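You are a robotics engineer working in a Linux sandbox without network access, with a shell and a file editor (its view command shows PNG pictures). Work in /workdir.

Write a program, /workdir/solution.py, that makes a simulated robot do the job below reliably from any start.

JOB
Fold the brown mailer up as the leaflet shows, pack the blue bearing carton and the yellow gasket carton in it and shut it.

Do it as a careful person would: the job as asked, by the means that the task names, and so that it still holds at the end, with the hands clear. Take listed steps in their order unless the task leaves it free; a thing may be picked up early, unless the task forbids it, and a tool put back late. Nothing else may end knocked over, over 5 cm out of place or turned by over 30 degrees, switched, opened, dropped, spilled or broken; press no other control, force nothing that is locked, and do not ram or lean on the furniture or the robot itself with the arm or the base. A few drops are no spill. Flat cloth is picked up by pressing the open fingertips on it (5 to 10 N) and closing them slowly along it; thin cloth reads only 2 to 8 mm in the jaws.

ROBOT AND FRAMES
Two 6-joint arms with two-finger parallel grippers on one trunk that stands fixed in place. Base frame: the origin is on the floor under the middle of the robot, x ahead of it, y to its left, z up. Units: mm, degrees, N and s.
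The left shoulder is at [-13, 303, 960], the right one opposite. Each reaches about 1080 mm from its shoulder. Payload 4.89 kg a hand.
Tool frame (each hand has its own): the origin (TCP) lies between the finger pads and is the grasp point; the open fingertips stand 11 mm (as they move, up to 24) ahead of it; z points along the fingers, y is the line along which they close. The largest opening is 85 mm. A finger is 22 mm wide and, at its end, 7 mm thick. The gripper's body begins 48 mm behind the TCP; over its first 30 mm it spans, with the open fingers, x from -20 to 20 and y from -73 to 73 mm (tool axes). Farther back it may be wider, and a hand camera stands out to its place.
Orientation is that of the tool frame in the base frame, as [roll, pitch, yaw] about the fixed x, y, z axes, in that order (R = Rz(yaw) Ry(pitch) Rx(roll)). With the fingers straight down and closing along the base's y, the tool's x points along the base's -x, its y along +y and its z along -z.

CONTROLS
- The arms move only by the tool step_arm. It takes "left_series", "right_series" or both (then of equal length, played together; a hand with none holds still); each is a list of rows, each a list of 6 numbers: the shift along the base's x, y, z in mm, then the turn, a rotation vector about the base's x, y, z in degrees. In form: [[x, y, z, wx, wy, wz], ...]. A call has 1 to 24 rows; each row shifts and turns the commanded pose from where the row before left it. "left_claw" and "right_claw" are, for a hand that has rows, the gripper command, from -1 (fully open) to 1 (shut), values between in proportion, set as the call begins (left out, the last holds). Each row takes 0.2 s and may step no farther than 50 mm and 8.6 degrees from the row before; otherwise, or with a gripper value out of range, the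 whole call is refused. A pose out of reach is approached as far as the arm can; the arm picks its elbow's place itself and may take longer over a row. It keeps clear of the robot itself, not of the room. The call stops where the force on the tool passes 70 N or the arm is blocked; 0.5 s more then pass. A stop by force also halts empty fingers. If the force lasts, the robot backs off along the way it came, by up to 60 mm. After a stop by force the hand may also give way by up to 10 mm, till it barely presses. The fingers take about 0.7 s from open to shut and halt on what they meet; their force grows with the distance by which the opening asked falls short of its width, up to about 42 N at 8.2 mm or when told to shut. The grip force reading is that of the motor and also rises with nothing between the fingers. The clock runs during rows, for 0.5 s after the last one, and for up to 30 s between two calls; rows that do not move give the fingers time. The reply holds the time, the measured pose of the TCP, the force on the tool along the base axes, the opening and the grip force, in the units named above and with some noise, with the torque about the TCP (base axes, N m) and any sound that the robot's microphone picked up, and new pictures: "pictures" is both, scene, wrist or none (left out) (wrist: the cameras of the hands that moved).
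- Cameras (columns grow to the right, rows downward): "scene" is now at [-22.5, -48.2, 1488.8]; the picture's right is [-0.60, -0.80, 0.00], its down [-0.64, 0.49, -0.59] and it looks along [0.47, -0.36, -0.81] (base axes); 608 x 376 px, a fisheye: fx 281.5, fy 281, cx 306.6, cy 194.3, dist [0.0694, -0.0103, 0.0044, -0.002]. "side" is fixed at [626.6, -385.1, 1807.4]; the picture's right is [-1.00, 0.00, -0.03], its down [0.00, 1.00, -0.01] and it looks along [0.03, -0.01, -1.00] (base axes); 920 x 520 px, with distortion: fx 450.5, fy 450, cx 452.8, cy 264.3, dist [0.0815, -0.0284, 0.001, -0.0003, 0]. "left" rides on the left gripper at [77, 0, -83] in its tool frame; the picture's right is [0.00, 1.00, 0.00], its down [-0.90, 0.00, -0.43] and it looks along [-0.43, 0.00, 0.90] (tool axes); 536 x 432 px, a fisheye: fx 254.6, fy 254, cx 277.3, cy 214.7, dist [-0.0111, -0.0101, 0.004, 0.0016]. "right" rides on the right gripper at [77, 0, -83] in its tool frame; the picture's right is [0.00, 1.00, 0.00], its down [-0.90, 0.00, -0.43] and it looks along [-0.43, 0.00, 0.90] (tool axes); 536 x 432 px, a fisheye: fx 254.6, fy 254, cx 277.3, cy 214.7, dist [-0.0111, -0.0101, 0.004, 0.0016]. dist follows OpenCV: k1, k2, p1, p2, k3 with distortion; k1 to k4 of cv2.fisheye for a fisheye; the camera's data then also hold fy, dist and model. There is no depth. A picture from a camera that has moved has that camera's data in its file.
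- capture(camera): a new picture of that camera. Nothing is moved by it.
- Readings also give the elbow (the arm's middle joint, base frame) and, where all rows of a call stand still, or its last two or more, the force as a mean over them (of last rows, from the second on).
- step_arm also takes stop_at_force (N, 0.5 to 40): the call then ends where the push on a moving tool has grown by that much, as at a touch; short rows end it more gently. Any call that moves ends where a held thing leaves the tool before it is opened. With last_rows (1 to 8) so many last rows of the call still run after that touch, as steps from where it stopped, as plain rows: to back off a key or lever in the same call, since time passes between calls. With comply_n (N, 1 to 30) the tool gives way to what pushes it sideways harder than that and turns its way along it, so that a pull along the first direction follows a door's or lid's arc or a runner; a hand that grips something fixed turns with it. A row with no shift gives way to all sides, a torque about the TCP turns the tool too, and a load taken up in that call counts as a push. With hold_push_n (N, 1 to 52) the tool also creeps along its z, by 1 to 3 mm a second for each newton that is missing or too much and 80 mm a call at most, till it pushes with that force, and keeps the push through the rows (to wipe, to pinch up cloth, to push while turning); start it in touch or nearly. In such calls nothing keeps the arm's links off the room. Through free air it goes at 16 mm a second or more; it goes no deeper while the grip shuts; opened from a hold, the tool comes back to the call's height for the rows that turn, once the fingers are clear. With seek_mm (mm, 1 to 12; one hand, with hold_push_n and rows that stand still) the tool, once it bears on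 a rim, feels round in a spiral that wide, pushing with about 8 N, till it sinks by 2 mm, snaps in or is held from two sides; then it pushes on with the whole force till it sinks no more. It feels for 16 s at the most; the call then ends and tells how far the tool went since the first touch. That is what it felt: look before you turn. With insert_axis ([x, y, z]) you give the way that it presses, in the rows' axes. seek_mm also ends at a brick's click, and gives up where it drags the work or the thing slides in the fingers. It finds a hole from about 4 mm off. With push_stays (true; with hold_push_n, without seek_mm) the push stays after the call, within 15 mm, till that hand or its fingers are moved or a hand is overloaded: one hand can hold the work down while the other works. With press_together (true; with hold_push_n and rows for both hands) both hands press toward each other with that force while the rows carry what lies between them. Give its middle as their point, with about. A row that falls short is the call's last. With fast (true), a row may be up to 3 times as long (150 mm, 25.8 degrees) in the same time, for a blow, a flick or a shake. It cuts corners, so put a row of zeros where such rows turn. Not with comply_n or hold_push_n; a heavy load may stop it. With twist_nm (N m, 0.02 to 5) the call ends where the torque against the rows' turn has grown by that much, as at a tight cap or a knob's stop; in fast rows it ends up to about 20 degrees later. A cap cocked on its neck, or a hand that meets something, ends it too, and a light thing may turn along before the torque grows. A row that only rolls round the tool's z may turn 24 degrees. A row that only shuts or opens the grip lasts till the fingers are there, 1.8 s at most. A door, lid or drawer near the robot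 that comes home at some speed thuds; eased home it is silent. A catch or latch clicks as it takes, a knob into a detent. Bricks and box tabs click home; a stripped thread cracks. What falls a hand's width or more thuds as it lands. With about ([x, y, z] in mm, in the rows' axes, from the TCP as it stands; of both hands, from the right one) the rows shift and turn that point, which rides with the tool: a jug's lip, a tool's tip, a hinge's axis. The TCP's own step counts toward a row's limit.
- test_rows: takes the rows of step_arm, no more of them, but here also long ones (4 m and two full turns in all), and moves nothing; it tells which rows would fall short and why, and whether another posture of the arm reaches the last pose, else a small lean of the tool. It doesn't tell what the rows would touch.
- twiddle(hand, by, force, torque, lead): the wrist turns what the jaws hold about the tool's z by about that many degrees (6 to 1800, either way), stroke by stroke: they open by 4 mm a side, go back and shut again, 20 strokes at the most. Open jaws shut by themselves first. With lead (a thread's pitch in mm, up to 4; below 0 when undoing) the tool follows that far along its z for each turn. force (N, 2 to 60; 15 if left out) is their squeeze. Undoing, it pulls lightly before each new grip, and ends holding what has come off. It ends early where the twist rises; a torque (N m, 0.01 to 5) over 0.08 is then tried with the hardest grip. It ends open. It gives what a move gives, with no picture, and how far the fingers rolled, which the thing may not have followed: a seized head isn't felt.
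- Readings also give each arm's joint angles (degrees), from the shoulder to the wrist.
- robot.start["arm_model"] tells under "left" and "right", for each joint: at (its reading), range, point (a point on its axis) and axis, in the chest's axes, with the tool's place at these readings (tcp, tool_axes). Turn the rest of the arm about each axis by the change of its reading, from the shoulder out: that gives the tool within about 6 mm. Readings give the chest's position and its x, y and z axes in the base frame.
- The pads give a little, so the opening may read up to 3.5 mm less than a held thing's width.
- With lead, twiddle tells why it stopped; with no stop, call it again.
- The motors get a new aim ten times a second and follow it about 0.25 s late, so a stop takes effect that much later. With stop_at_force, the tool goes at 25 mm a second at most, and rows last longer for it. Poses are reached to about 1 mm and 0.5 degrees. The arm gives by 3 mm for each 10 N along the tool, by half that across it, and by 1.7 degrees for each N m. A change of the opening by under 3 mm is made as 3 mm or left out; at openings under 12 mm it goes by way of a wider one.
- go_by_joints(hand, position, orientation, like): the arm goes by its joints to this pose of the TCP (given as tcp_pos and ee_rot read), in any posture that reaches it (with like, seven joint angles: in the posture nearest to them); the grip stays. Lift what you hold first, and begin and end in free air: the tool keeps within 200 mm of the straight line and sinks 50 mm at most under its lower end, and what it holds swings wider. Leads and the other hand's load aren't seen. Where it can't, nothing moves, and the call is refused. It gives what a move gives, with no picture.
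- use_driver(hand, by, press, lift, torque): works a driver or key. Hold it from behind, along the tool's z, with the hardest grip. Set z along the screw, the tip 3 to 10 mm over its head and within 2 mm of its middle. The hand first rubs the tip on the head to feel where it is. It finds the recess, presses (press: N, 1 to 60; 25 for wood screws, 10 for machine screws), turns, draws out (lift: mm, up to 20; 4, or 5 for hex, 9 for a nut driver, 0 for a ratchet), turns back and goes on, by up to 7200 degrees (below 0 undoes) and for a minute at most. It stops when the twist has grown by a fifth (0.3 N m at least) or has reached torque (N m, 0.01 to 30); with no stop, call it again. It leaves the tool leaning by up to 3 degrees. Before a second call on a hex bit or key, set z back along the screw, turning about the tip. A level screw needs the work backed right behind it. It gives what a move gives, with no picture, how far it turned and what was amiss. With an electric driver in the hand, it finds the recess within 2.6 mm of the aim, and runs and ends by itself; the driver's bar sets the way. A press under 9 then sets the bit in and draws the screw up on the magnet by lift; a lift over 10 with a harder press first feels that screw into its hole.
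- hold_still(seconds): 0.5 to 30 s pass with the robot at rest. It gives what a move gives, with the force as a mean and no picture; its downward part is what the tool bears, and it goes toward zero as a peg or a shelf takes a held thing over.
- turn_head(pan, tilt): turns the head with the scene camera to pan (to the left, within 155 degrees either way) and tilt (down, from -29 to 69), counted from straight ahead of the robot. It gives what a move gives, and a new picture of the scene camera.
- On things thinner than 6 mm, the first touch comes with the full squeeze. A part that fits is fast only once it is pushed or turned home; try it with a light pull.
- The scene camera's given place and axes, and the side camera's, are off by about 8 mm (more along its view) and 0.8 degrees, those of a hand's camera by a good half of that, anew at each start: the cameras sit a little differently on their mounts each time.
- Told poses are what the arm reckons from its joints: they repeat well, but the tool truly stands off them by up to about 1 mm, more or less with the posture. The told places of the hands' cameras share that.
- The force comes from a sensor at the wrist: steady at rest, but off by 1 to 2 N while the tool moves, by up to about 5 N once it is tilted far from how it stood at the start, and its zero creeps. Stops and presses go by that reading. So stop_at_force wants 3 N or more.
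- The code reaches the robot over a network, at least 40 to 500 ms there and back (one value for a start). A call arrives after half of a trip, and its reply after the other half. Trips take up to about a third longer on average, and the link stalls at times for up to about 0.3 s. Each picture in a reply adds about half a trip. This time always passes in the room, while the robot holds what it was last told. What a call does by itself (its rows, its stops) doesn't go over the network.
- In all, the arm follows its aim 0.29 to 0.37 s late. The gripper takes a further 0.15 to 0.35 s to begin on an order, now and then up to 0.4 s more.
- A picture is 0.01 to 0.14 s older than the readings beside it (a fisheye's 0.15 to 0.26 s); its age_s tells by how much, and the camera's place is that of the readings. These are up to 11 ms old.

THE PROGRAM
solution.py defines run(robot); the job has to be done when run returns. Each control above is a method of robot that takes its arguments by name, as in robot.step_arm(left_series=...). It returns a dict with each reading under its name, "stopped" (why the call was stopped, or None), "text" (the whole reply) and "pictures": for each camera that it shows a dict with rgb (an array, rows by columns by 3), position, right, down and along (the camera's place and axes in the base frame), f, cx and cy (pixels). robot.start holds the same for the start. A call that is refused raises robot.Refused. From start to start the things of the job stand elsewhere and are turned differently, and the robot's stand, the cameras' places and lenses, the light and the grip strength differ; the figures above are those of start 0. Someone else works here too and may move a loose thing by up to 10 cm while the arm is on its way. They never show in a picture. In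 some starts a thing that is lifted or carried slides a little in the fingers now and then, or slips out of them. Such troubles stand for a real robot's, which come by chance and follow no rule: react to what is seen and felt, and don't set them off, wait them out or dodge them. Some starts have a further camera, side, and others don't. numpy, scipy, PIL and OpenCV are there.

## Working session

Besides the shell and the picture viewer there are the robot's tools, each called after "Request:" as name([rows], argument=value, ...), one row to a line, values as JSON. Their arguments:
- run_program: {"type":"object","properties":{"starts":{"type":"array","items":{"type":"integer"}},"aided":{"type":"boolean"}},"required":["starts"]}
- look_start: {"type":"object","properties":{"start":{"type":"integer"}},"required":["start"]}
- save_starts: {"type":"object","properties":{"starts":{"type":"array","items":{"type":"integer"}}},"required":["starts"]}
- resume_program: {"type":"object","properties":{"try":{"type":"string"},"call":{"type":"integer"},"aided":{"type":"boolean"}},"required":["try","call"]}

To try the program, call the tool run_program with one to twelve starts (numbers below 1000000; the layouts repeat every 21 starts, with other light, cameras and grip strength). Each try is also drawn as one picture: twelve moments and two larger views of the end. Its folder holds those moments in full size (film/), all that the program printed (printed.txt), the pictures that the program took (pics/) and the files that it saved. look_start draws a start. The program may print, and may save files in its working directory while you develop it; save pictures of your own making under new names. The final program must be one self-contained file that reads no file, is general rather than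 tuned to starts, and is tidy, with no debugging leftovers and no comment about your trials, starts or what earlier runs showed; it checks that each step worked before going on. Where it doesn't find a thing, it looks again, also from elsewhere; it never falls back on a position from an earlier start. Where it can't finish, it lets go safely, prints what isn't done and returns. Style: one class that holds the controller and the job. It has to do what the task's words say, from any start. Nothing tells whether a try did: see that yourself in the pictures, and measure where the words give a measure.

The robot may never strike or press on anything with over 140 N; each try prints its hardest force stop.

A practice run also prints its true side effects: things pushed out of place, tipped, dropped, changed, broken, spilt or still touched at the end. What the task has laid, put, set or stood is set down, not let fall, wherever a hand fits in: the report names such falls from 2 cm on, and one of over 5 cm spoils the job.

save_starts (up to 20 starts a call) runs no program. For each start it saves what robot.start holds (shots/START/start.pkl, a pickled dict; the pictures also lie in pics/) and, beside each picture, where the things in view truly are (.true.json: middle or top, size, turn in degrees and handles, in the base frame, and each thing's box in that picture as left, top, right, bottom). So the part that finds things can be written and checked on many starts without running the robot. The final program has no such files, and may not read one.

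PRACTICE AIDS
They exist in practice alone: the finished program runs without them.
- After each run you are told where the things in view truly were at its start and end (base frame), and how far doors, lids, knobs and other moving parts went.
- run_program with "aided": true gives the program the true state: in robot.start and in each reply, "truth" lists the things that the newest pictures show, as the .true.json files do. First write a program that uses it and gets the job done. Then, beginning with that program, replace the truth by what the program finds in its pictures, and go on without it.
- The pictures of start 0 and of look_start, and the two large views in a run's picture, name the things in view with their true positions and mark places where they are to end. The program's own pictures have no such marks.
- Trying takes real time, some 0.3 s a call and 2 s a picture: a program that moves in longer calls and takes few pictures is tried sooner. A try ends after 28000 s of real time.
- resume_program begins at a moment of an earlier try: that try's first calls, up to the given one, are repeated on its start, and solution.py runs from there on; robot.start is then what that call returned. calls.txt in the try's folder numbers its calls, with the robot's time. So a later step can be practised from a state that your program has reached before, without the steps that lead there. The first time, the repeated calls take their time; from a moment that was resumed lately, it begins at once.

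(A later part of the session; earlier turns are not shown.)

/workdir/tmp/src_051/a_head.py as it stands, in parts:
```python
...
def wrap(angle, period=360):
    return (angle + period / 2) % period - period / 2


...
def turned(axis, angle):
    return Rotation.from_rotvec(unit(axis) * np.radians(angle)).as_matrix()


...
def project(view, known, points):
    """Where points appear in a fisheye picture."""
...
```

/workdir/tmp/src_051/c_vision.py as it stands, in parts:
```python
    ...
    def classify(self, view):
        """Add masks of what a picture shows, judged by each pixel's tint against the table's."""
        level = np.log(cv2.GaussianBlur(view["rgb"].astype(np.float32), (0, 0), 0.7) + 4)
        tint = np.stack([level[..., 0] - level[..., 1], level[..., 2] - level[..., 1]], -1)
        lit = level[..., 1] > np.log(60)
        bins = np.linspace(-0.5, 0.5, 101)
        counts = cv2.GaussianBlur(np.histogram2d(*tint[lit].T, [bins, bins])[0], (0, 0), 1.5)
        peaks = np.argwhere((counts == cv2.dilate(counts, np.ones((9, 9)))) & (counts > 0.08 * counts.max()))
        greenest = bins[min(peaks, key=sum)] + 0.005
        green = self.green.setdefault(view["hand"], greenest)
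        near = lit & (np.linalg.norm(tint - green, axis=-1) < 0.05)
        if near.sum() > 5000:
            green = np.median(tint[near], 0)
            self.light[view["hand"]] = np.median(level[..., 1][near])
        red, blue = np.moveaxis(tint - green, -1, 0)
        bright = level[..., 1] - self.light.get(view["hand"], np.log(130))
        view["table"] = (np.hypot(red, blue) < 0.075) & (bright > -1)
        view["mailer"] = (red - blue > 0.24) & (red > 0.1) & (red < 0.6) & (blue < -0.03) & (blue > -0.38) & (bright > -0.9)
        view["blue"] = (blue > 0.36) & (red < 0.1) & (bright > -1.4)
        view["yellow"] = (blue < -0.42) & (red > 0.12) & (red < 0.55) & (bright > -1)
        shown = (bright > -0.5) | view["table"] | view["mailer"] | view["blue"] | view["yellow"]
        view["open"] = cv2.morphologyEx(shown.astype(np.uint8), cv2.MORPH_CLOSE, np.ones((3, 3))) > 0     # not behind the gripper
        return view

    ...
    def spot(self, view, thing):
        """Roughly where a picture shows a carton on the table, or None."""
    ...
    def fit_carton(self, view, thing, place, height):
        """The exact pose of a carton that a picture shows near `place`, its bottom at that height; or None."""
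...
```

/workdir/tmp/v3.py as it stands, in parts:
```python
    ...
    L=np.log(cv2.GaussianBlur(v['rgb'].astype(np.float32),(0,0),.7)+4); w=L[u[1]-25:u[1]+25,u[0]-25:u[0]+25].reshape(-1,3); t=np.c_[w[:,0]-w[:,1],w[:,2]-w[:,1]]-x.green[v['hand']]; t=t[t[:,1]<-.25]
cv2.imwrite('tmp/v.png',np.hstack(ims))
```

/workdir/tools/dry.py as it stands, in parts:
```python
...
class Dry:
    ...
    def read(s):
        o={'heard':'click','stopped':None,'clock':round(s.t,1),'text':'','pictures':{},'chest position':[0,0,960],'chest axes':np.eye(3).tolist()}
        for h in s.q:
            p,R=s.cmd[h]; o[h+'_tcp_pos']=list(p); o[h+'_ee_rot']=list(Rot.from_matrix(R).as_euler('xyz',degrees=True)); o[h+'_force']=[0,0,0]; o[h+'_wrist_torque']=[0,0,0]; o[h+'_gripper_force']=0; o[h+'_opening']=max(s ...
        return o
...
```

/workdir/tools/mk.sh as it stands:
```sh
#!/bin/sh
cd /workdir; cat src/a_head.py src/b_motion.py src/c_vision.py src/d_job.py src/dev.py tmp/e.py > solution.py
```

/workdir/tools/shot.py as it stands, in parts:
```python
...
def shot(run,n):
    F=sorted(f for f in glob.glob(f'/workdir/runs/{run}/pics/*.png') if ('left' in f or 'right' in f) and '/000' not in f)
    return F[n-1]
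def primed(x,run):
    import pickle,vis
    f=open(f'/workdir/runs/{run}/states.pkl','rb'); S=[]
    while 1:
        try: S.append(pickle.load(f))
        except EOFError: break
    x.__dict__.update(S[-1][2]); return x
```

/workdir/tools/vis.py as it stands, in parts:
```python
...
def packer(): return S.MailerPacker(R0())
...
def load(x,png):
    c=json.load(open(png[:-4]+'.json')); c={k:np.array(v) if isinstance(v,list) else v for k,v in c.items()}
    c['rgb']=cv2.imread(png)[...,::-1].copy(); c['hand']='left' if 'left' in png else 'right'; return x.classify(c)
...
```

```bash
cd /workdir; ls runs | tail -30; ls runs/051_start7 runs/051_start7/pics; cat runs/051_start7/log.txt | cut -c1-220 | head -150
```

```text
042_start4
043_start4
044_start4
045_start4
046_start4
047_start0
047_start1
047_start10
047_start14
048_start0
048_start1
048_start10
048_start14
049_start14
050_start0
050_start1
050_start10
050_start3
051_start11
051_start12
051_start13
051_start15
051_start16
051_start2
051_start4
051_start5
051_start6
051_start7
051_start8
051_start9
runs/051_start7:
calls.txt
film
film.png
log.txt
pics
printed.txt
solution.py
states.pkl

runs/051_start7/pics:
000_left.json
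000_left.png
000_right.json
000_right.png
000_scene.json
000_scene.png
000_side.json
000_side.png
006_left.json
006_left.png
009_right.json
009_right.png
020_left.json
020_left.png
022_left.json
022_left.png
050_right.json
050_right.png
062_right.json
062_right.png
066_left.json
066_left.png
068_left.json
068_left.png
071_left.json
071_left.png
076_right.json
076_right.png
078_right.json
078_right.png
081_right.json
081_right.png
094_scene.json
094_scene.png
098_right.json
098_right.png
112_right.json
112_right.png
138_left.json
138_left.png
139_scene.json
139_scene.png
147_scene.json
147_scene.png
153_scene.json
153_scene.png
156_left.json
156_left.png
170_scene.json
170_scene.png
182_scene.json
182_scene.png
192_right.json
192_right.png
198_left.json
198_left.png
207_scene.json
207_scene.png
213_scene.json
213_scene.png
216_left.json
216_left.png
230_scene.json
230_scene.png
242_scene.json
242_scene.png
248_scene.json
248_scene.png
251_right.json
251_right.png
255_left.json
255_left.png
257_left.json
257_left.png
266_left.json
266_left.png
273_left.json
273_left.png
280_left.json
280_left.png
288_left.json
288_left.png
292_right.json
292_right.png
294_right.json
294_right.png
297_right.json
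297_right.png
299_right.json
299_right.png
301_right.json
301_right.png
304_right.json
304_right.png
312_right.json
312_right.png
319_right.json
319_right.png
320_scene.json
320_scene.png
322_right.json
322_right.png
361_scene.json
361_scene.png
367_scene.json
367_scene.png
372_scene.json
372_scene.png
375_right.json
375_right.png
378_scene.json
378_scene.png
c8 survey top 742.7 edge 596 [-980.  208.] (762 -360 -48) err 5.0 2.6 -0.4 {'blue': array([753.2, -28.6]), 'yellow': array([ 774.5, -721.8])}
c12 touched 738.9
c16 #3 find_carton blue 1.00 (753 -29 -46) err 7.2 1.4 1.1
c18 #4 pick blue 1.00 (753 -29 -46) err 5.4 1.9 0.9
c39 #5 lay_out r 0.99 (626 -127 -98) err -0.8 1.1 0.3 moved -29.5 -3.8 -7.7
c48 #6 lay_out r 1.00 (666 -130 -97) err -1.0 0.9 -0.6 moved -0.4 1.3 0.1
c63 calibrated 0.99 [-3.4 -2.8  7.8  0.9 -0.2  0.2  0.3  1.5  7.9  0.5  0.  -0.3] edge 594.0 (666 -130 -97) err 0.9 0.2 -0.3
c74 raise_front 667 -137 742 y54 T0 fw=46 |L -1 -0 -0 85.3 |R 1 -2 -1 29.9
c78 #13 raise_back r 0.95 (667 -137 54) err 1.3 -0.1 0.2 moved -3.7 -0.1 0.2 f=50/46
c86   OFF raise_back r [-2.4  0.2 -4.1] 0.8 [ 0.2  0.1 -0.8]
c89 #14 retake_front r 0.92 (668 -137 54) err 0.3 0.2 0.3 moved -0.0 0.3 0.0 f=50/46 b=47/46 l=-0/0
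c111 #15 look_from_side l 0.97 (693 -138 140) err 0.2 0.5 -0.2 moved -0.8 -0.5 -0.2 l=-11/-9 t=-1/-1 b=94/93 rbe=-45/-99
c112 raise_back 693 -138 742 y140 T0 bw=93 lbe=-44 l=-9 |L 0 -0 -0 0.0 |R -0 0 1 3.1
c119 fold_ear(1,1,np.float64(-48.421331984346494)) 693 -138 742 y140 T0 bw=87 lbe=-44 rbe=96 |L 1 -0 -1 0.0 |R -1 0 1 2.7
c125 fold_ear(1,-1,0) 693 -138 742 y140 T0 bw=87 lbe=-44 rbe=96 rfe=93 |L -0 -1 -1 0.0 |R -1 1 0 3.1
c128 #16 look_from_side l 0.94 (693 -138 140) err 0.3 0.3 -0.2 moved 0.1 -0.2 0.0 l=-11/-9 t=-1/-99 b=88/87
c128   rather rbe 0.92 0.83 False
c128   rather rfe 0.92 0.85 False
c141 roll_side(1,) 693 -138 741 y140 T0 bw=87 l=-9 rbe=93 rfe=94 riw=69 rwt=92 |L -4 1 13 25.8 |R -2 -2 -1 2.7
c145   KEY seat_tabs heard click, click
c147   OFF seat_tabs l [ 0.4 -1.2  4.4] 1.1 [-2.3  0.5 20.3]
c152 lock_side(1,) 693 -138 742 y140 T0 bw=88 l=-9 riw=92 rwt=88 |L -0 1 -1 45.2 |R -1 0 0 2.7
c161 #17 retake_front r 0.97 (694 -137 -45) err -0.0 0.5 0.1 moved -0.0 0.5 0.1 l=-11/-10 t=-1/-1
c167 #18 look_from_side l 0.94 (694 -137 -45) err 0.9 0.9 0.3 moved 0.9 0.4 0.2 l=-12/-10 t=-0/-1 lbe=-44/-99
c174 fold_ear(-1,1,np.float64(-47.057500533329225)) 694 -136 742 y-45 T0 bw=89 lbe=98 riw=92 rwt=88 |L -0 1 -1 0.0 |R 2 1 -1 2.7
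c180 fold_ear(-1,-1,0) 694 -136 742 y-45 T0 bw=89 lfe=92 riw=92 rwt=88 |L -0 1 -1 0.0 |R 2 1 -1 2.7
c183 #19 look_from_side l 0.93 (694 -137 -45) err 1.2 0.8 0.3 moved 0.3 -0.1 0.0 l=-11/-10 t=-0/-99 b=89/89
c183   rather lbe 0.94 0.84 False
c183   rather lfe 0.94 0.86 False
c196 roll_side(-1,) 694 -136 741 y-45 T0 bw=89 lbe=93 lfe=93 liw=66 lwt=95 riw=92 rwt=88 |L 4 -2 7 27.2 |R 0 1 -1 3.1
c201   KEY seat_tabs heard click, click
c202   OFF seat_tabs l [ 1.9 -1.1  5.2] 0.7 [-3.7  6.4 19.5]
c207 lock_side(-1,) 694 -136 742 y-45 T0 liw=93 lwt=87 riw=92 rwt=88 |L 0 -0 -1 45.2 |R 2 1 -0 2.7
c213 fold_sides 683 -136 741 y-90 T0 liw=93 lwt=87 l=-10 riw=92 rwt=88 |L 1 -0 -1 45.2 |R 1 1 -0 29.9
c216 #20 pack_both r 0.99 (683 -136 -90) err 0.2 -0.1 0.2 moved -0.8 0.9 0.2 l=-10/-10 t=1/-1
c220 #21 find_carton blue 0.84 (882 141 -19) err 1.3 1.3 0.2
c222 #22 pick blue 1.00 (882 141 -19) err 0.8 0.7 0.1
c230   slid 0.0
c230 #23 stow l 0.94 (683 -136 -90) err -0.6 0.8 0.3 moved -0.9 0.8 0.1
c237 #24 inspect l 0.98 (683 -136 -90) err -0.2 0.4 0.2 moved 0.5 -0.4 -0.1 l=-10/-10 t=1/-1
c237 #24 inspect blue 0.90 (686 -152 0) err 0.6 0.8 0.3
c244 #25 inspect l 0.98 (683 -145 -90) err -0.1 0.9 0.3 moved 0.1 -8.5 0.1 l=-10/-10 t=-2/-1
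c244 #25 inspect blue 0.95 (685 -181 -1) err 0.9 0.9 -0.2
c251 #26 inspect l 0.98 (683 -147 -90) err 0.1 1.0 0.4 moved 0.1 -1.9 0.1 l=-10/-10 t=-2/-1
c251 #26 inspect blue 0.84 (685 -187 -1) err 1.1 0.3 0.1
c255 #27 find_carton yellow 1.00 (775 -723 -64) err 0.7 0.2 -0.0
c257 #28 pick yellow 0.42 None
c264 #31 find_carton yellow 1.00 (744 -650 -64) err 1.1 -0.1 0.3
c266 #32 pick yellow 1.00 (744 -650 -64) err 1.4 -0.2 0.2
c274   slid 0.5
c274 #33 stow r 0.92 (683 -147 -90) err 0.0 1.0 0.3 moved -0.0 0.0 -0.1
c281 #34 inspect r 0.95 (683 -147 -90) err 0.3 0.7 0.4 moved 0.2 -0.3 0.1 l=-10/-10 t=-2/-1
c281 #34 inspect yellow 0.96 (686 -125 1) err 2.4 0.1 0.9
c282 pack_both 683 -147 741 y-90 T0 liw=93 lwt=87 l=-10 riw=92 rwt=88 |L 0 -0 -1 0.0 |R 0 -0 -0 56.1
c284 #35 retake_front r 0.97 (683 -147 -90) err 0.4 0.2 0.5 moved 0.1 -0.4 0.1 l=-10/-10 t=-2/-1 lw=-1/0 rw=1/1
c321 roll_tuck 683 -149 742 y-89 T0 bw=91 liw=93 llw=172 lwt=87 l=21 rwt=88 tf=119 |L 0 -3 -0 8.2 |R -0 5 -1 37.7
c327 lower_lid(68,) 684 -148 741 y-89 T0 bw=91 llw=103 lwt=87 l=67 riw=92 rwt=88 tf=113 |L 1 -0 -0 72.1 |R 2 -2 3 36.7
c332 press_lid 682 -147 741 y-89 T0 bw=91 llw=103 lwt=87 l=91 riw=92 rwt=88 tf=88 |L 1 -0 -1 72.1 |R -0 0 -1 35.7
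c335 #36 shut r 1.00 (682 -147 -89) err 1.1 0.0 0.1 moved -0.2 -0.2 0.6 l=95/91
c335   rather l t 1.00 0.59 False
c338 end 682 -147 741 y-89 T0 riw=92 rwt=88 |L 0 -0 -1 72.1 |R -0 1 -1 35.7
```

```bash
cd /workdir; export PYTHONPATH=tools:$PYTHONPATH; cat > tmp/y1.py <<'E'
from vis import *; from shot import *
import re,os
ims=[]; rows=[]
for d in sorted(glob.glob('runs/05[01]_start*')):
    run=os.path.basename(d); x=primed(packer(),run)
    for l in open(d+'/log.txt'):
        m=re.match(r'c\d+ #(\d+) (pick|inspect|find_carton) yellow (\S+)',l)
        if not m: continue
        n=int(m[1]); v=load(x,shot(run,n)); p=x.spot(v,'yellow')
        if p is None: continue
        u=S.project(v,x.mounts,np.array([*p,750.])).astype(int)
        r=60 if m[2]=='pick' else 45
        c=cv2.getRectSubPix(v['rgb'][...,::-1].copy(),(2*r,2*r),(float(u[0]),float(u[1]))); c=cv2.resize(c,(150,150))
        k=cv2.getRectSubPix(v['yellow'].astype(np.uint8)*255,(2*r,2*r),(float(u[0]),float(u[1]))); k=cv2.resize(k,(150,150))
        cs,_=cv2.findContours((k>127).astype(np.uint8),cv2.RETR_LIST,cv2.CHAIN_APPROX_NONE); cv2.drawContours(c,cs,-1,(255,0,255),1)
        cv2.putText(c,f'{run[9:]}#{n} {m[3]}',(2,12),0,.42,(0,0,255),1)
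        ims.append(c)
while len(ims)%10: ims.append(np.zeros((150,150,3),np.uint8))
cv2.imwrite('tmp/v.png',np.vstack([np.hstack(ims[i:i+10]) for i in range(0,len(ims),10)]))
print(len(ims))
E
python3 tmp/y1.py
```

```text
70
```

View /workdir/tmp/v.png

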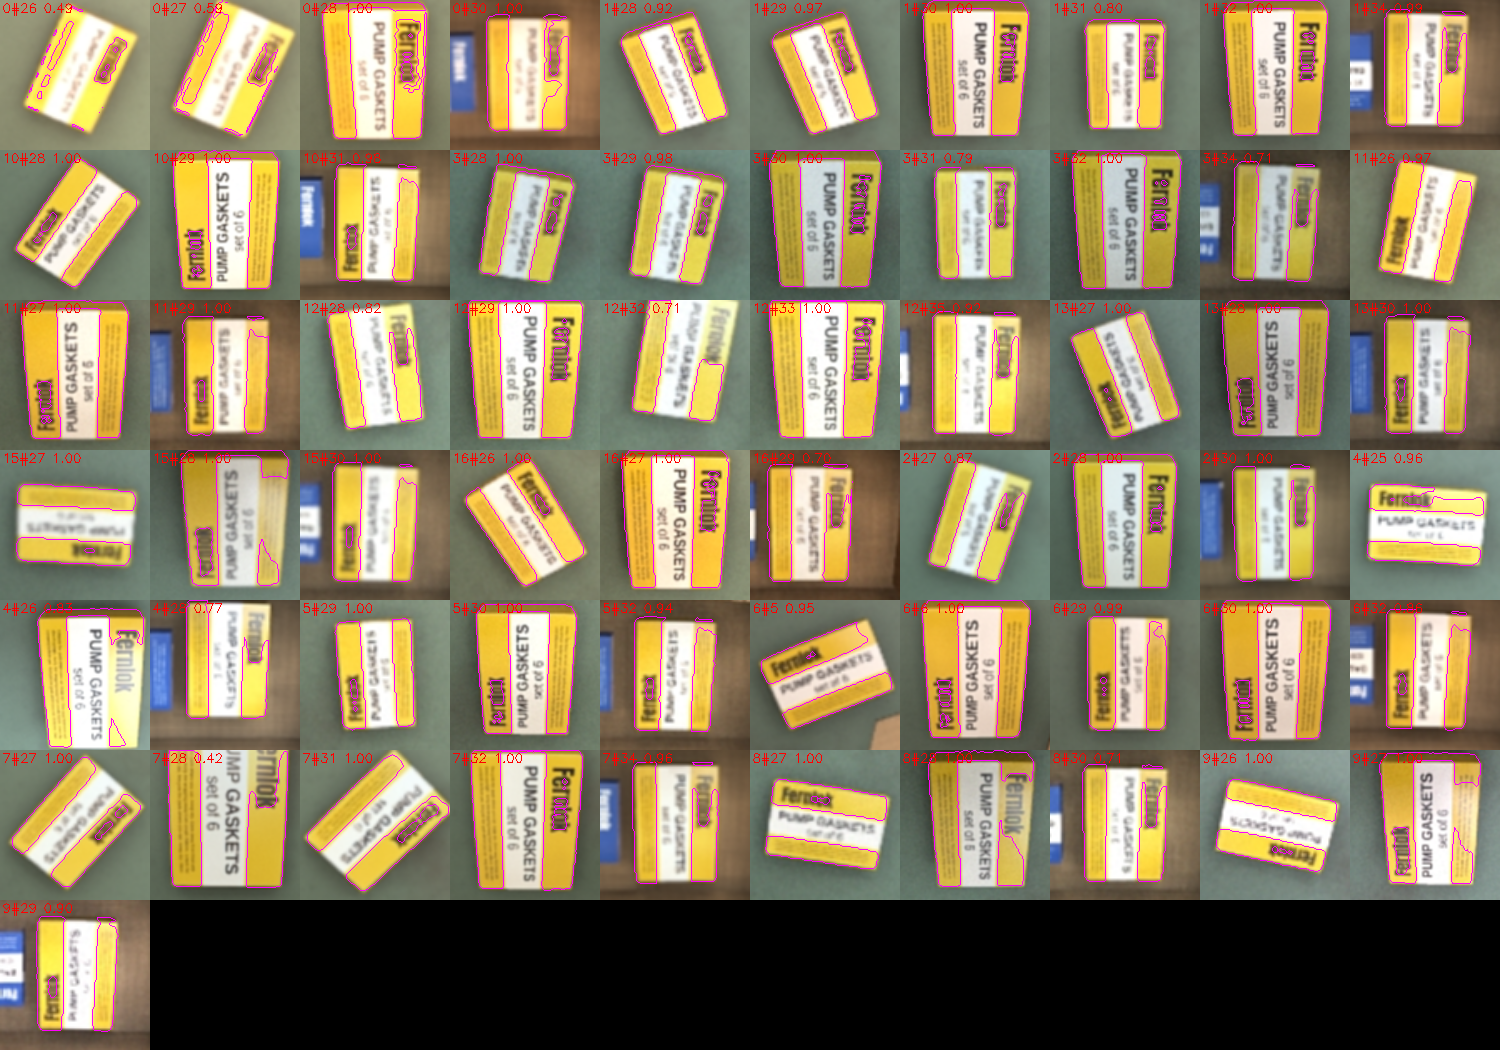

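```bash
cd /workdir; export PYTHONPATH=tools:$PYTHONPATH; cat > tmp/y2.py <<'E'
from vis import *; from shot import *
import re,os
H={k:np.zeros((200,200)) for k in 'ymt'}; bx=np.linspace(-.4,.8,201); by=np.linspace(-1.6,.4,201)
for d in sorted(glob.glob('runs/05[01]_start*')):
    run=os.path.basename(d); x=primed(packer(),run)
    for l in open(d+'/log.txt'):
        m=re.match(r'c\d+ #(\d+) (pick|inspect|find_carton) yellow (\S+) \((\S+) (\S+) (\S+)\)',l)
        if not m: continue
        n=int(m[1]); v=load(x,shot(run,n)); cx,cy,yaw=map(float,m.groups()[3:])
        level = np.log(cv2.GaussianBlur(v["rgb"].astype(np.float32), (0, 0), 0.7) + 4)
        tint = np.stack([level[..., 0] - level[..., 1], level[..., 2] - level[..., 1]], -1)
        g=x.green[v['hand']]; near=np.linalg.norm(tint-g,axis=-1)<.05
        if near.sum()>5000: g=np.median(tint[near],0)
        t=tint-g
        def poly(o,z):
            P=np.c_[o,np.zeros(len(o))]@S.turned(S.Z,yaw).T+(cx,cy,z); return cv2.fillPoly(np.zeros(t.shape[:2],np.uint8),[S.project(v,x.mounts,P).astype(np.int32)],1)>0
        z=760+3*(m[2]=='inspect')
        Ym=poly([(-34,13),(34,13),(34,22),(-34,22)],z)|poly([(-34,-13),(34,-13),(34,-22),(-34,-22)],z)
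        out=~poly([(-60,-50),(60,-50),(60,50),(-60,50)],z-10)&(level[...,1]-x.light[v['hand']]>-1)
        H['y']+=np.histogram2d(*t[Ym].T,[bx,by])[0]; H['m']+=np.histogram2d(*t[out].T,[bx,by])[0]
im=np.zeros((200,200,3)); im[...,1]=np.log1p(H['y'])/6; im[...,2]=np.log1p(H['m'])/9
im=cv2.resize((np.clip(im.transpose(1,0,2),0,1)*255).astype(np.uint8),(900,900),interpolation=0)
for r in np.arange(-.4,.8,.2): u=int((r+.4)/1.2*900); cv2.line(im,(u,0),(u,899),(90,90,90)); cv2.putText(im,'%.1f'%r,(u+2,12),0,.5,(255,255,255))
for b in np.arange(-1.6,.4,.2): u=int((b+1.6)/2*900); cv2.line(im,(0,u),(899,u),(90,90,90)); cv2.putText(im,'%.1f'%b,(2,u-2),0,.5,(255,255,255))
cv2.imwrite('tmp/v.png',im)
E
python3 tmp/y2.py
```

```text
(no output)
```

View /workdir/tmp/v.png

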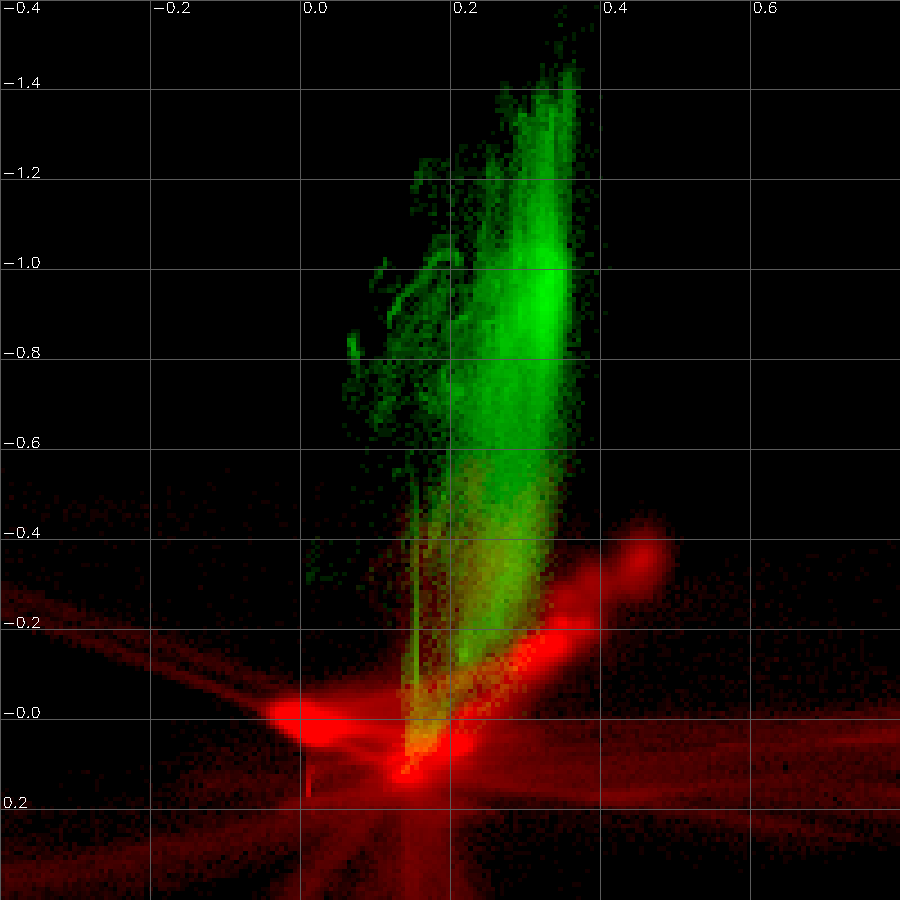

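```bash
cd /workdir; export PYTHONPATH=tools:$PYTHONPATH; python3 - <<'E'
import re
p='src/c_vision.py'; s=open(p).read()
s=s.replace('''view["yellow"] = (blue < -0.42) & (red > 0.12) & (red < 0.55) & (bright > -1)''','''view["yellow"] = (blue < np.minimum(0.14 - 1.45 * red, -0.2)) & (red > -0.03) & (red < 0.5) & (bright > -1)''')
open(p,'w').write(s)
E
sh tools/mk.sh; cat > tmp/y3.py <<'E'
from vis import *; from shot import *
import re,os
ims=[]
for d in sorted(glob.glob('runs/05[01]_start*')):
    run=os.path.basename(d); x=primed(packer(),run); res=[]
    for l in open(d+'/log.txt'):
        m=re.match(r'c\d+ #(\d+) (pick|inspect|find_carton) yellow (\S+) (?:\((\S+) (\S+) (\S+)\))?',l)
        if not m: continue
        n=int(m[1]); v=load(x,shot(run,n)); p=x.spot(v,'yellow')
        sh=[]; f=x.fit
        def g(*a,**k): r=f(*a,**k); sh.append(r[1]); return r
        x.fit=g; k=x.fit_carton(v,'yellow',p,x.top+2.8*(m[2]=='inspect')); del x.fit
        res.append('%s>%.2f'%(m[3],sh[0])+(' (%.1f %.1f %.1f)'%(k['x']-float(m[4]),k['y']-float(m[5]),S.wrap(k['yaw']-float(m[6]),180)) if k and m[4] else ''))
    print(run,*res)
    for n in (1,2):
        v=load(x,shot(run,n)); im=v['rgb'][...,::-1].copy(); im[v['yellow']]=(255,0,255); ims.append(cv2.resize(im,(268,216)))
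cv2.imwrite('tmp/v.png',np.vstack([np.hstack(ims[i:i+6]) for i in range(0,30,6)]))
E
python3 tmp/y3.py
```

```text
050_start0 0.49>0.74 0.59>0.93 (0.3 -0.2 -0.3) 1.00>0.97 (0.8 0.3 -0.1) 1.00>0.92 (2.5 0.2 0.0)
050_start1 0.92>0.99 (0.0 0.1 0.4) 0.97>0.99 (-0.3 0.5 0.3) 1.00>0.95 (0.2 0.4 0.3) 0.80>0.94 (-0.9 0.3 -0.0) 1.00>0.99 (-0.8 0.3 0.1) 0.99>0.84 (2.2 -0.2 0.5)
050_start10 1.00>0.79 (1.3 -0.2 -0.3) 1.00>0.91 (1.1 -0.2 -0.2) 0.98>0.78 (2.7 -0.4 0.0)
050_start3 1.00>0.93 (0.5 0.0 -0.2) 0.98>0.87 (0.6 0.2 -0.3) 1.00>0.98 (1.0 0.1 -0.3) 0.79>0.84 (1.9 0.2 -0.2) 1.00>0.99 (0.5 0.9 -0.0) 0.71>0.92 (2.3 0.3 0.1)
051_start11 0.97>0.90 (0.0 0.2 0.2) 1.00>0.93 (-0.1 0.7 0.1) 1.00>0.92 (1.5 -0.0 -0.3)
051_start12 0.82>0.99 (0.4 -0.5 1.0) 1.00>0.97 (-0.1 0.4 1.0) 0.71>0.76 (0.8 -0.3 1.4) 1.00>1.00 (0.8 0.5 1.2) 0.92>0.83 (2.7 -0.1 0.1)
051_start13 1.00>0.99 (1.1 0.0 0.1) 1.00>0.99 (0.9 0.3 0.0) 1.00>0.98 (2.7 -0.1 0.8)
051_start15 1.00>0.97 (1.3 0.7 -0.1) 1.00>1.00 (0.2 1.0 0.0) 1.00>0.76 (2.7 -0.3 -1.1)
051_start16 1.00>0.97 (2.7 -0.0 0.0) 1.00>0.99 (0.8 0.6 0.0) 0.70>0.96 (3.0 0.9 0.6)
051_start2 0.87>0.97 (0.1 -0.2 -0.3) 1.00>0.94 (-0.1 0.7 -0.0) 1.00>0.73 (1.4 -1.3 0.8)
051_start4 0.96>1.00 (0.8 -0.0 -0.2) 0.83>1.00 (-0.3 0.7 -0.1) 0.77>0.79 (0.1 0.3 -0.1)
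051_start5 1.00>0.99 (0.6 -0.3 -0.4) 1.00>0.94 (-0.3 0.5 -0.3) 0.94>0.87 (1.5 -0.0 0.1)
051_start6 0.95>0.99 (1.1 1.0 0.2) 1.00>0.93 (0.2 0.3 0.1) 0.99>0.93 (0.8 -0.3 -0.0) 1.00>0.99 (0.5 0.2 0.0) 0.86>0.77 (2.0 0.1 -0.4)
051_start7 1.00>0.96 (0.8 0.4 -0.2) 0.42>0.97 1.00>0.90 (1.2 -0.1 0.2) 1.00>0.95 (1.3 0.2 0.2) 0.96>0.83 (2.2 -0.0 0.3)
051_start8 1.00>0.95 (1.3 -0.9 0.5) 1.00>1.00 (0.5 0.2 0.5) 0.71>0.83 (3.0 -1.1 0.6)
051_start9 1.00>0.99 (1.5 0.3 -0.6) 1.00>1.00 (0.5 0.8 -0.3) 0.90>0.87 (3.0 0.2 0.1)
```

View /workdir/tmp/v.png

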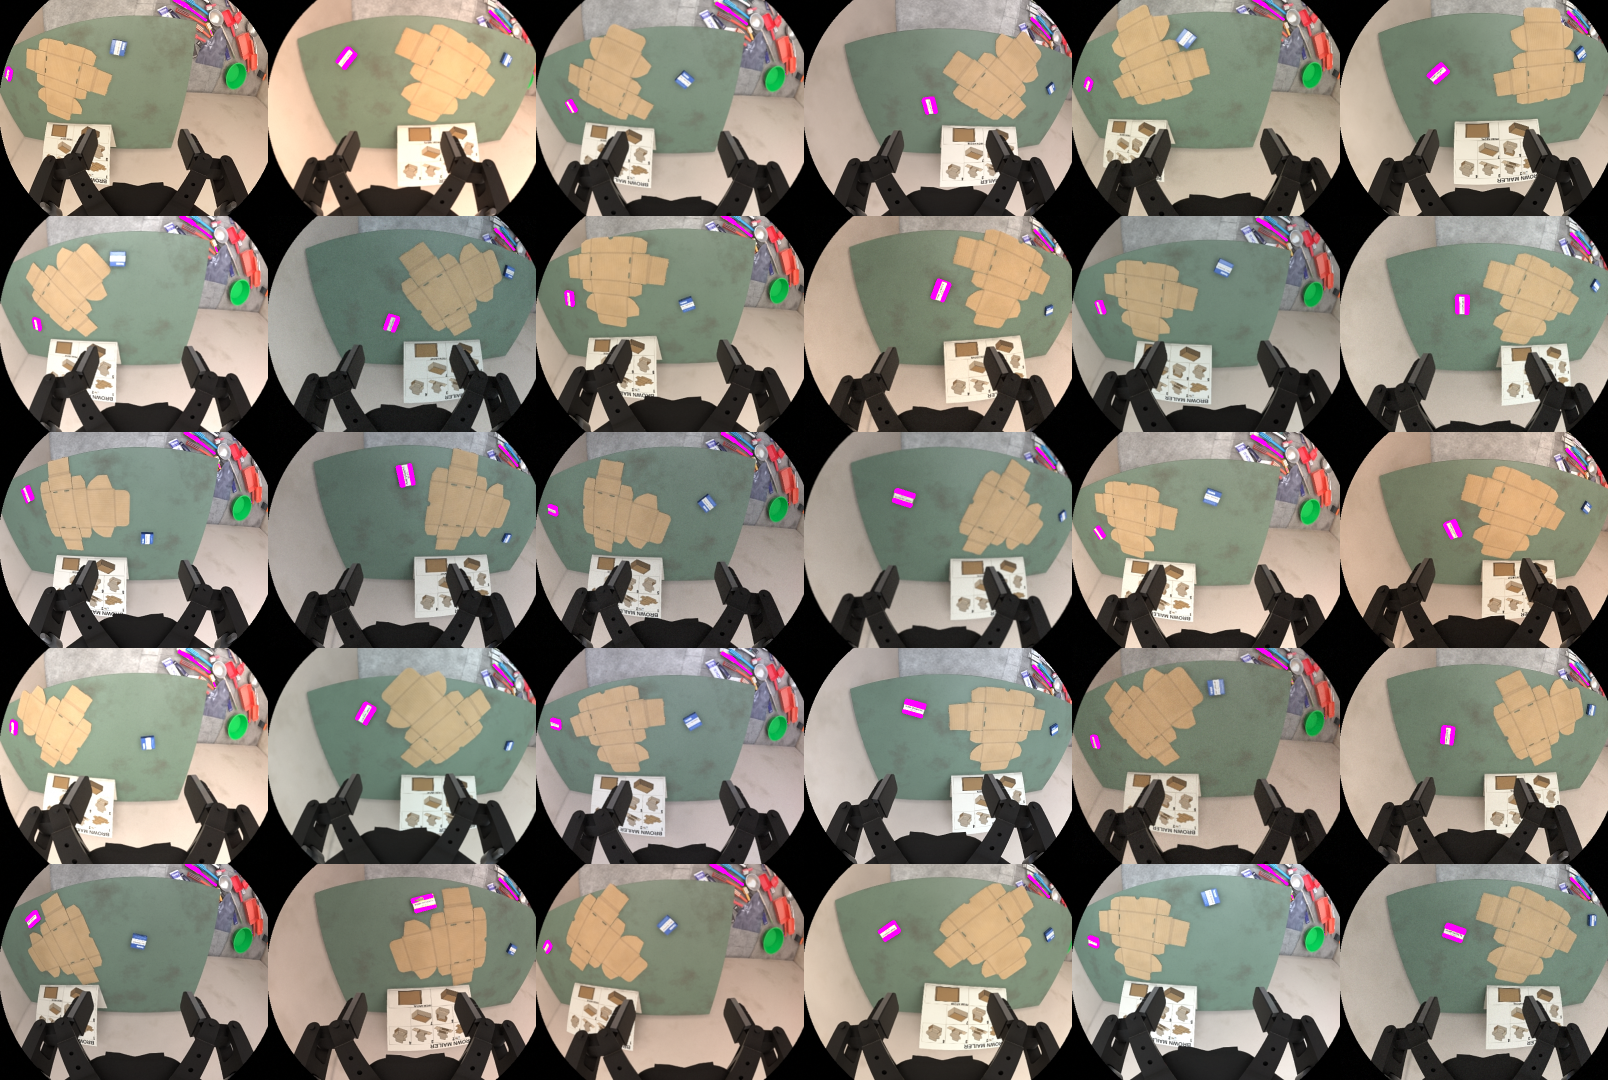

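```bash
cd /workdir; export PYTHONPATH=tools:$PYTHONPATH; python3 - <<'E'
import re
p='src/c_vision.py'; s=open(p).read()
s=s.replace('''view["yellow"] = (blue < np.minimum(0.14 - 1.45 * red, -0.2)) & (red > -0.03) & (red < 0.5) & (bright > -1)''','''yellowish = (blue < np.minimum(0.14 - 1.45 * red, -0.2)) & (red > -0.03) & (red < 0.5) & (bright > -1)      # also under glare
        view["yellow"] = (yellowish & (blue < -0.45)) | (cv2.erode(yellowish.astype(np.uint8), np.ones((3, 3))) > 0)''')
open(p,'w').write(s)
E
sh tools/mk.sh; python3 tmp/y3.py; cat > tmp/y4.py <<'E'
from vis import *; from shot import *
import re,os
out=[]
for d in sorted(glob.glob('runs/05[01]_start*')):
    run=os.path.basename(d); x=primed(packer(),run)
    for l in open(d+'/log.txt'):
        m=re.match(r'c\d+ #(\d+) (\w+) [lr] ',l)
        if not m or m[2] in('lay_out',): continue
        n=int(m[1]); v=load(x,shot(run,n))
        near=cv2.morphologyEx(v['mailer'].astype(np.uint8),cv2.MORPH_OPEN,np.ones((9,9))); near=cv2.dilate(near,np.ones((9,9)))>0
        if m[2] not in('stow','inspect') and not (m[2]=='retake_front' and n>25): out.append(((v['yellow']&near).sum(),run,n))
out.sort(reverse=True); print(out[:12]); ims=[]
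for _,run,n in out[:6]:
    x=primed(packer(),run); v=load(x,shot(run,n)); im=v['rgb'][...,::-1].copy(); im[v['yellow']]=(255,0,255); ims.append(im)
cv2.imwrite('tmp/v.png',np.vstack([np.hstack(ims[i:i+3]) for i in (0,3)]))
E
python3 tmp/y4.py
```

```text
050_start0 0.49>1.00 0.59>1.00 (0.3 -0.1 -0.1) 1.00>1.00 (1.0 -0.2 -0.0) 1.00>1.00 (2.4 0.4 0.2)
050_start1 0.92>0.89 (1.3 -0.4 0.3) 0.97>0.94 (1.0 0.0 0.3) 1.00>1.00 (0.8 0.4 0.3) 0.80>0.80 (-1.2 0.2 0.1) 1.00>1.00 (-0.2 0.0 0.1) 0.99>0.99 (2.1 -0.1 0.8)
050_start10 1.00>1.00 (1.4 -0.3 -0.3) 1.00>1.00 (1.2 -0.6 -0.2) 0.98>0.85 (3.0 -0.2 0.5)
050_start3 1.00>0.99 (1.1 -0.2 -0.4) 0.98>0.98 (0.9 0.2 -0.3) 1.00>1.00 (1.6 -0.2 -0.3) 0.79>0.80 (4.0 -0.0 0.1) 1.00>1.00 (1.1 0.6 0.0) 0.71>0.99 (2.2 0.4 -0.1)
051_start11 0.97>1.00 (-0.0 0.3 0.2) 1.00>1.00 (0.3 0.5 0.1) 1.00>0.99 (1.9 0.1 0.2)
051_start12 0.82>1.00 (0.4 -0.6 1.1) 1.00>1.00 (0.4 0.3 1.1) 0.71>0.76 (0.7 -0.3 1.2) 1.00>1.00 (1.4 0.4 1.2) 0.92>0.91 (2.7 0.1 0.4)
051_start13 1.00>1.00 (1.2 -0.2 0.1) 1.00>1.00 (1.4 0.2 0.1) 1.00>0.99 (2.7 -0.2 0.9)
051_start15 1.00>1.00 (1.7 0.4 -0.1) 1.00>1.00 (0.5 1.6 0.0) 1.00>1.00 (2.7 0.2 -0.5)
051_start16 1.00>1.00 (3.1 -0.8 0.0) 1.00>1.00 (1.3 0.5 0.0) 0.70>1.00 (3.1 0.7 0.6)
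051_start2 0.87>1.00 (0.0 -0.1 0.0) 1.00>1.00 (0.2 0.4 -0.0) 1.00>0.82 (1.6 -0.7 0.7)
051_start4 0.96>1.00 (0.5 -0.2 -0.2) 0.83>1.00 (-0.1 1.1 -0.1) 0.77>0.81 (0.2 0.3 0.3)
051_start5 1.00>1.00 (0.5 -0.5 -0.3) 1.00>1.00 (0.2 0.3 -0.3) 0.94>0.99 (1.5 0.1 0.3)
051_start6 0.95>1.00 (1.1 0.7 0.2) 1.00>1.00 (0.2 -0.2 0.2) 0.99>1.00 (0.9 -0.3 -0.1) 1.00>1.00 (0.9 -0.0 -0.0) 0.86>0.86 (2.0 0.2 -0.1)
051_start7 1.00>1.00 (0.7 0.2 -0.0) 0.42>1.00 1.00>1.00 (1.1 -0.1 0.2) 1.00>1.00 (1.4 -0.2 0.2) 0.96>0.93 (2.4 0.1 0.8)
051_start8 1.00>1.00 (1.2 -1.1 0.5) 1.00>1.00 (0.8 0.7 0.5) 0.71>0.99 (3.1 -1.0 0.7)
051_start9 1.00>1.00 (1.6 -0.1 -0.3) 1.00>1.00 (0.8 1.1 -0.3) 0.90>0.80 (0.7 0.2 0.4)
[(np.int64(268), '050_start0', 32), (np.int64(228), '051_start15', 32), (np.int64(221), '051_start15', 21), (np.int64(221), '050_start0', 17), (np.int64(220), '051_start2', 21), (np.int64(216), '050_start0', 20), (np.int64(202), '051_start15', 18), (np.int64(201), '051_start2', 32), (np.int64(192), '051_start2', 18), (np.int64(175), '051_start12', 14), (np.int64(156), '051_start12', 18), (np.int64(114), '050_start1', 16)]
```

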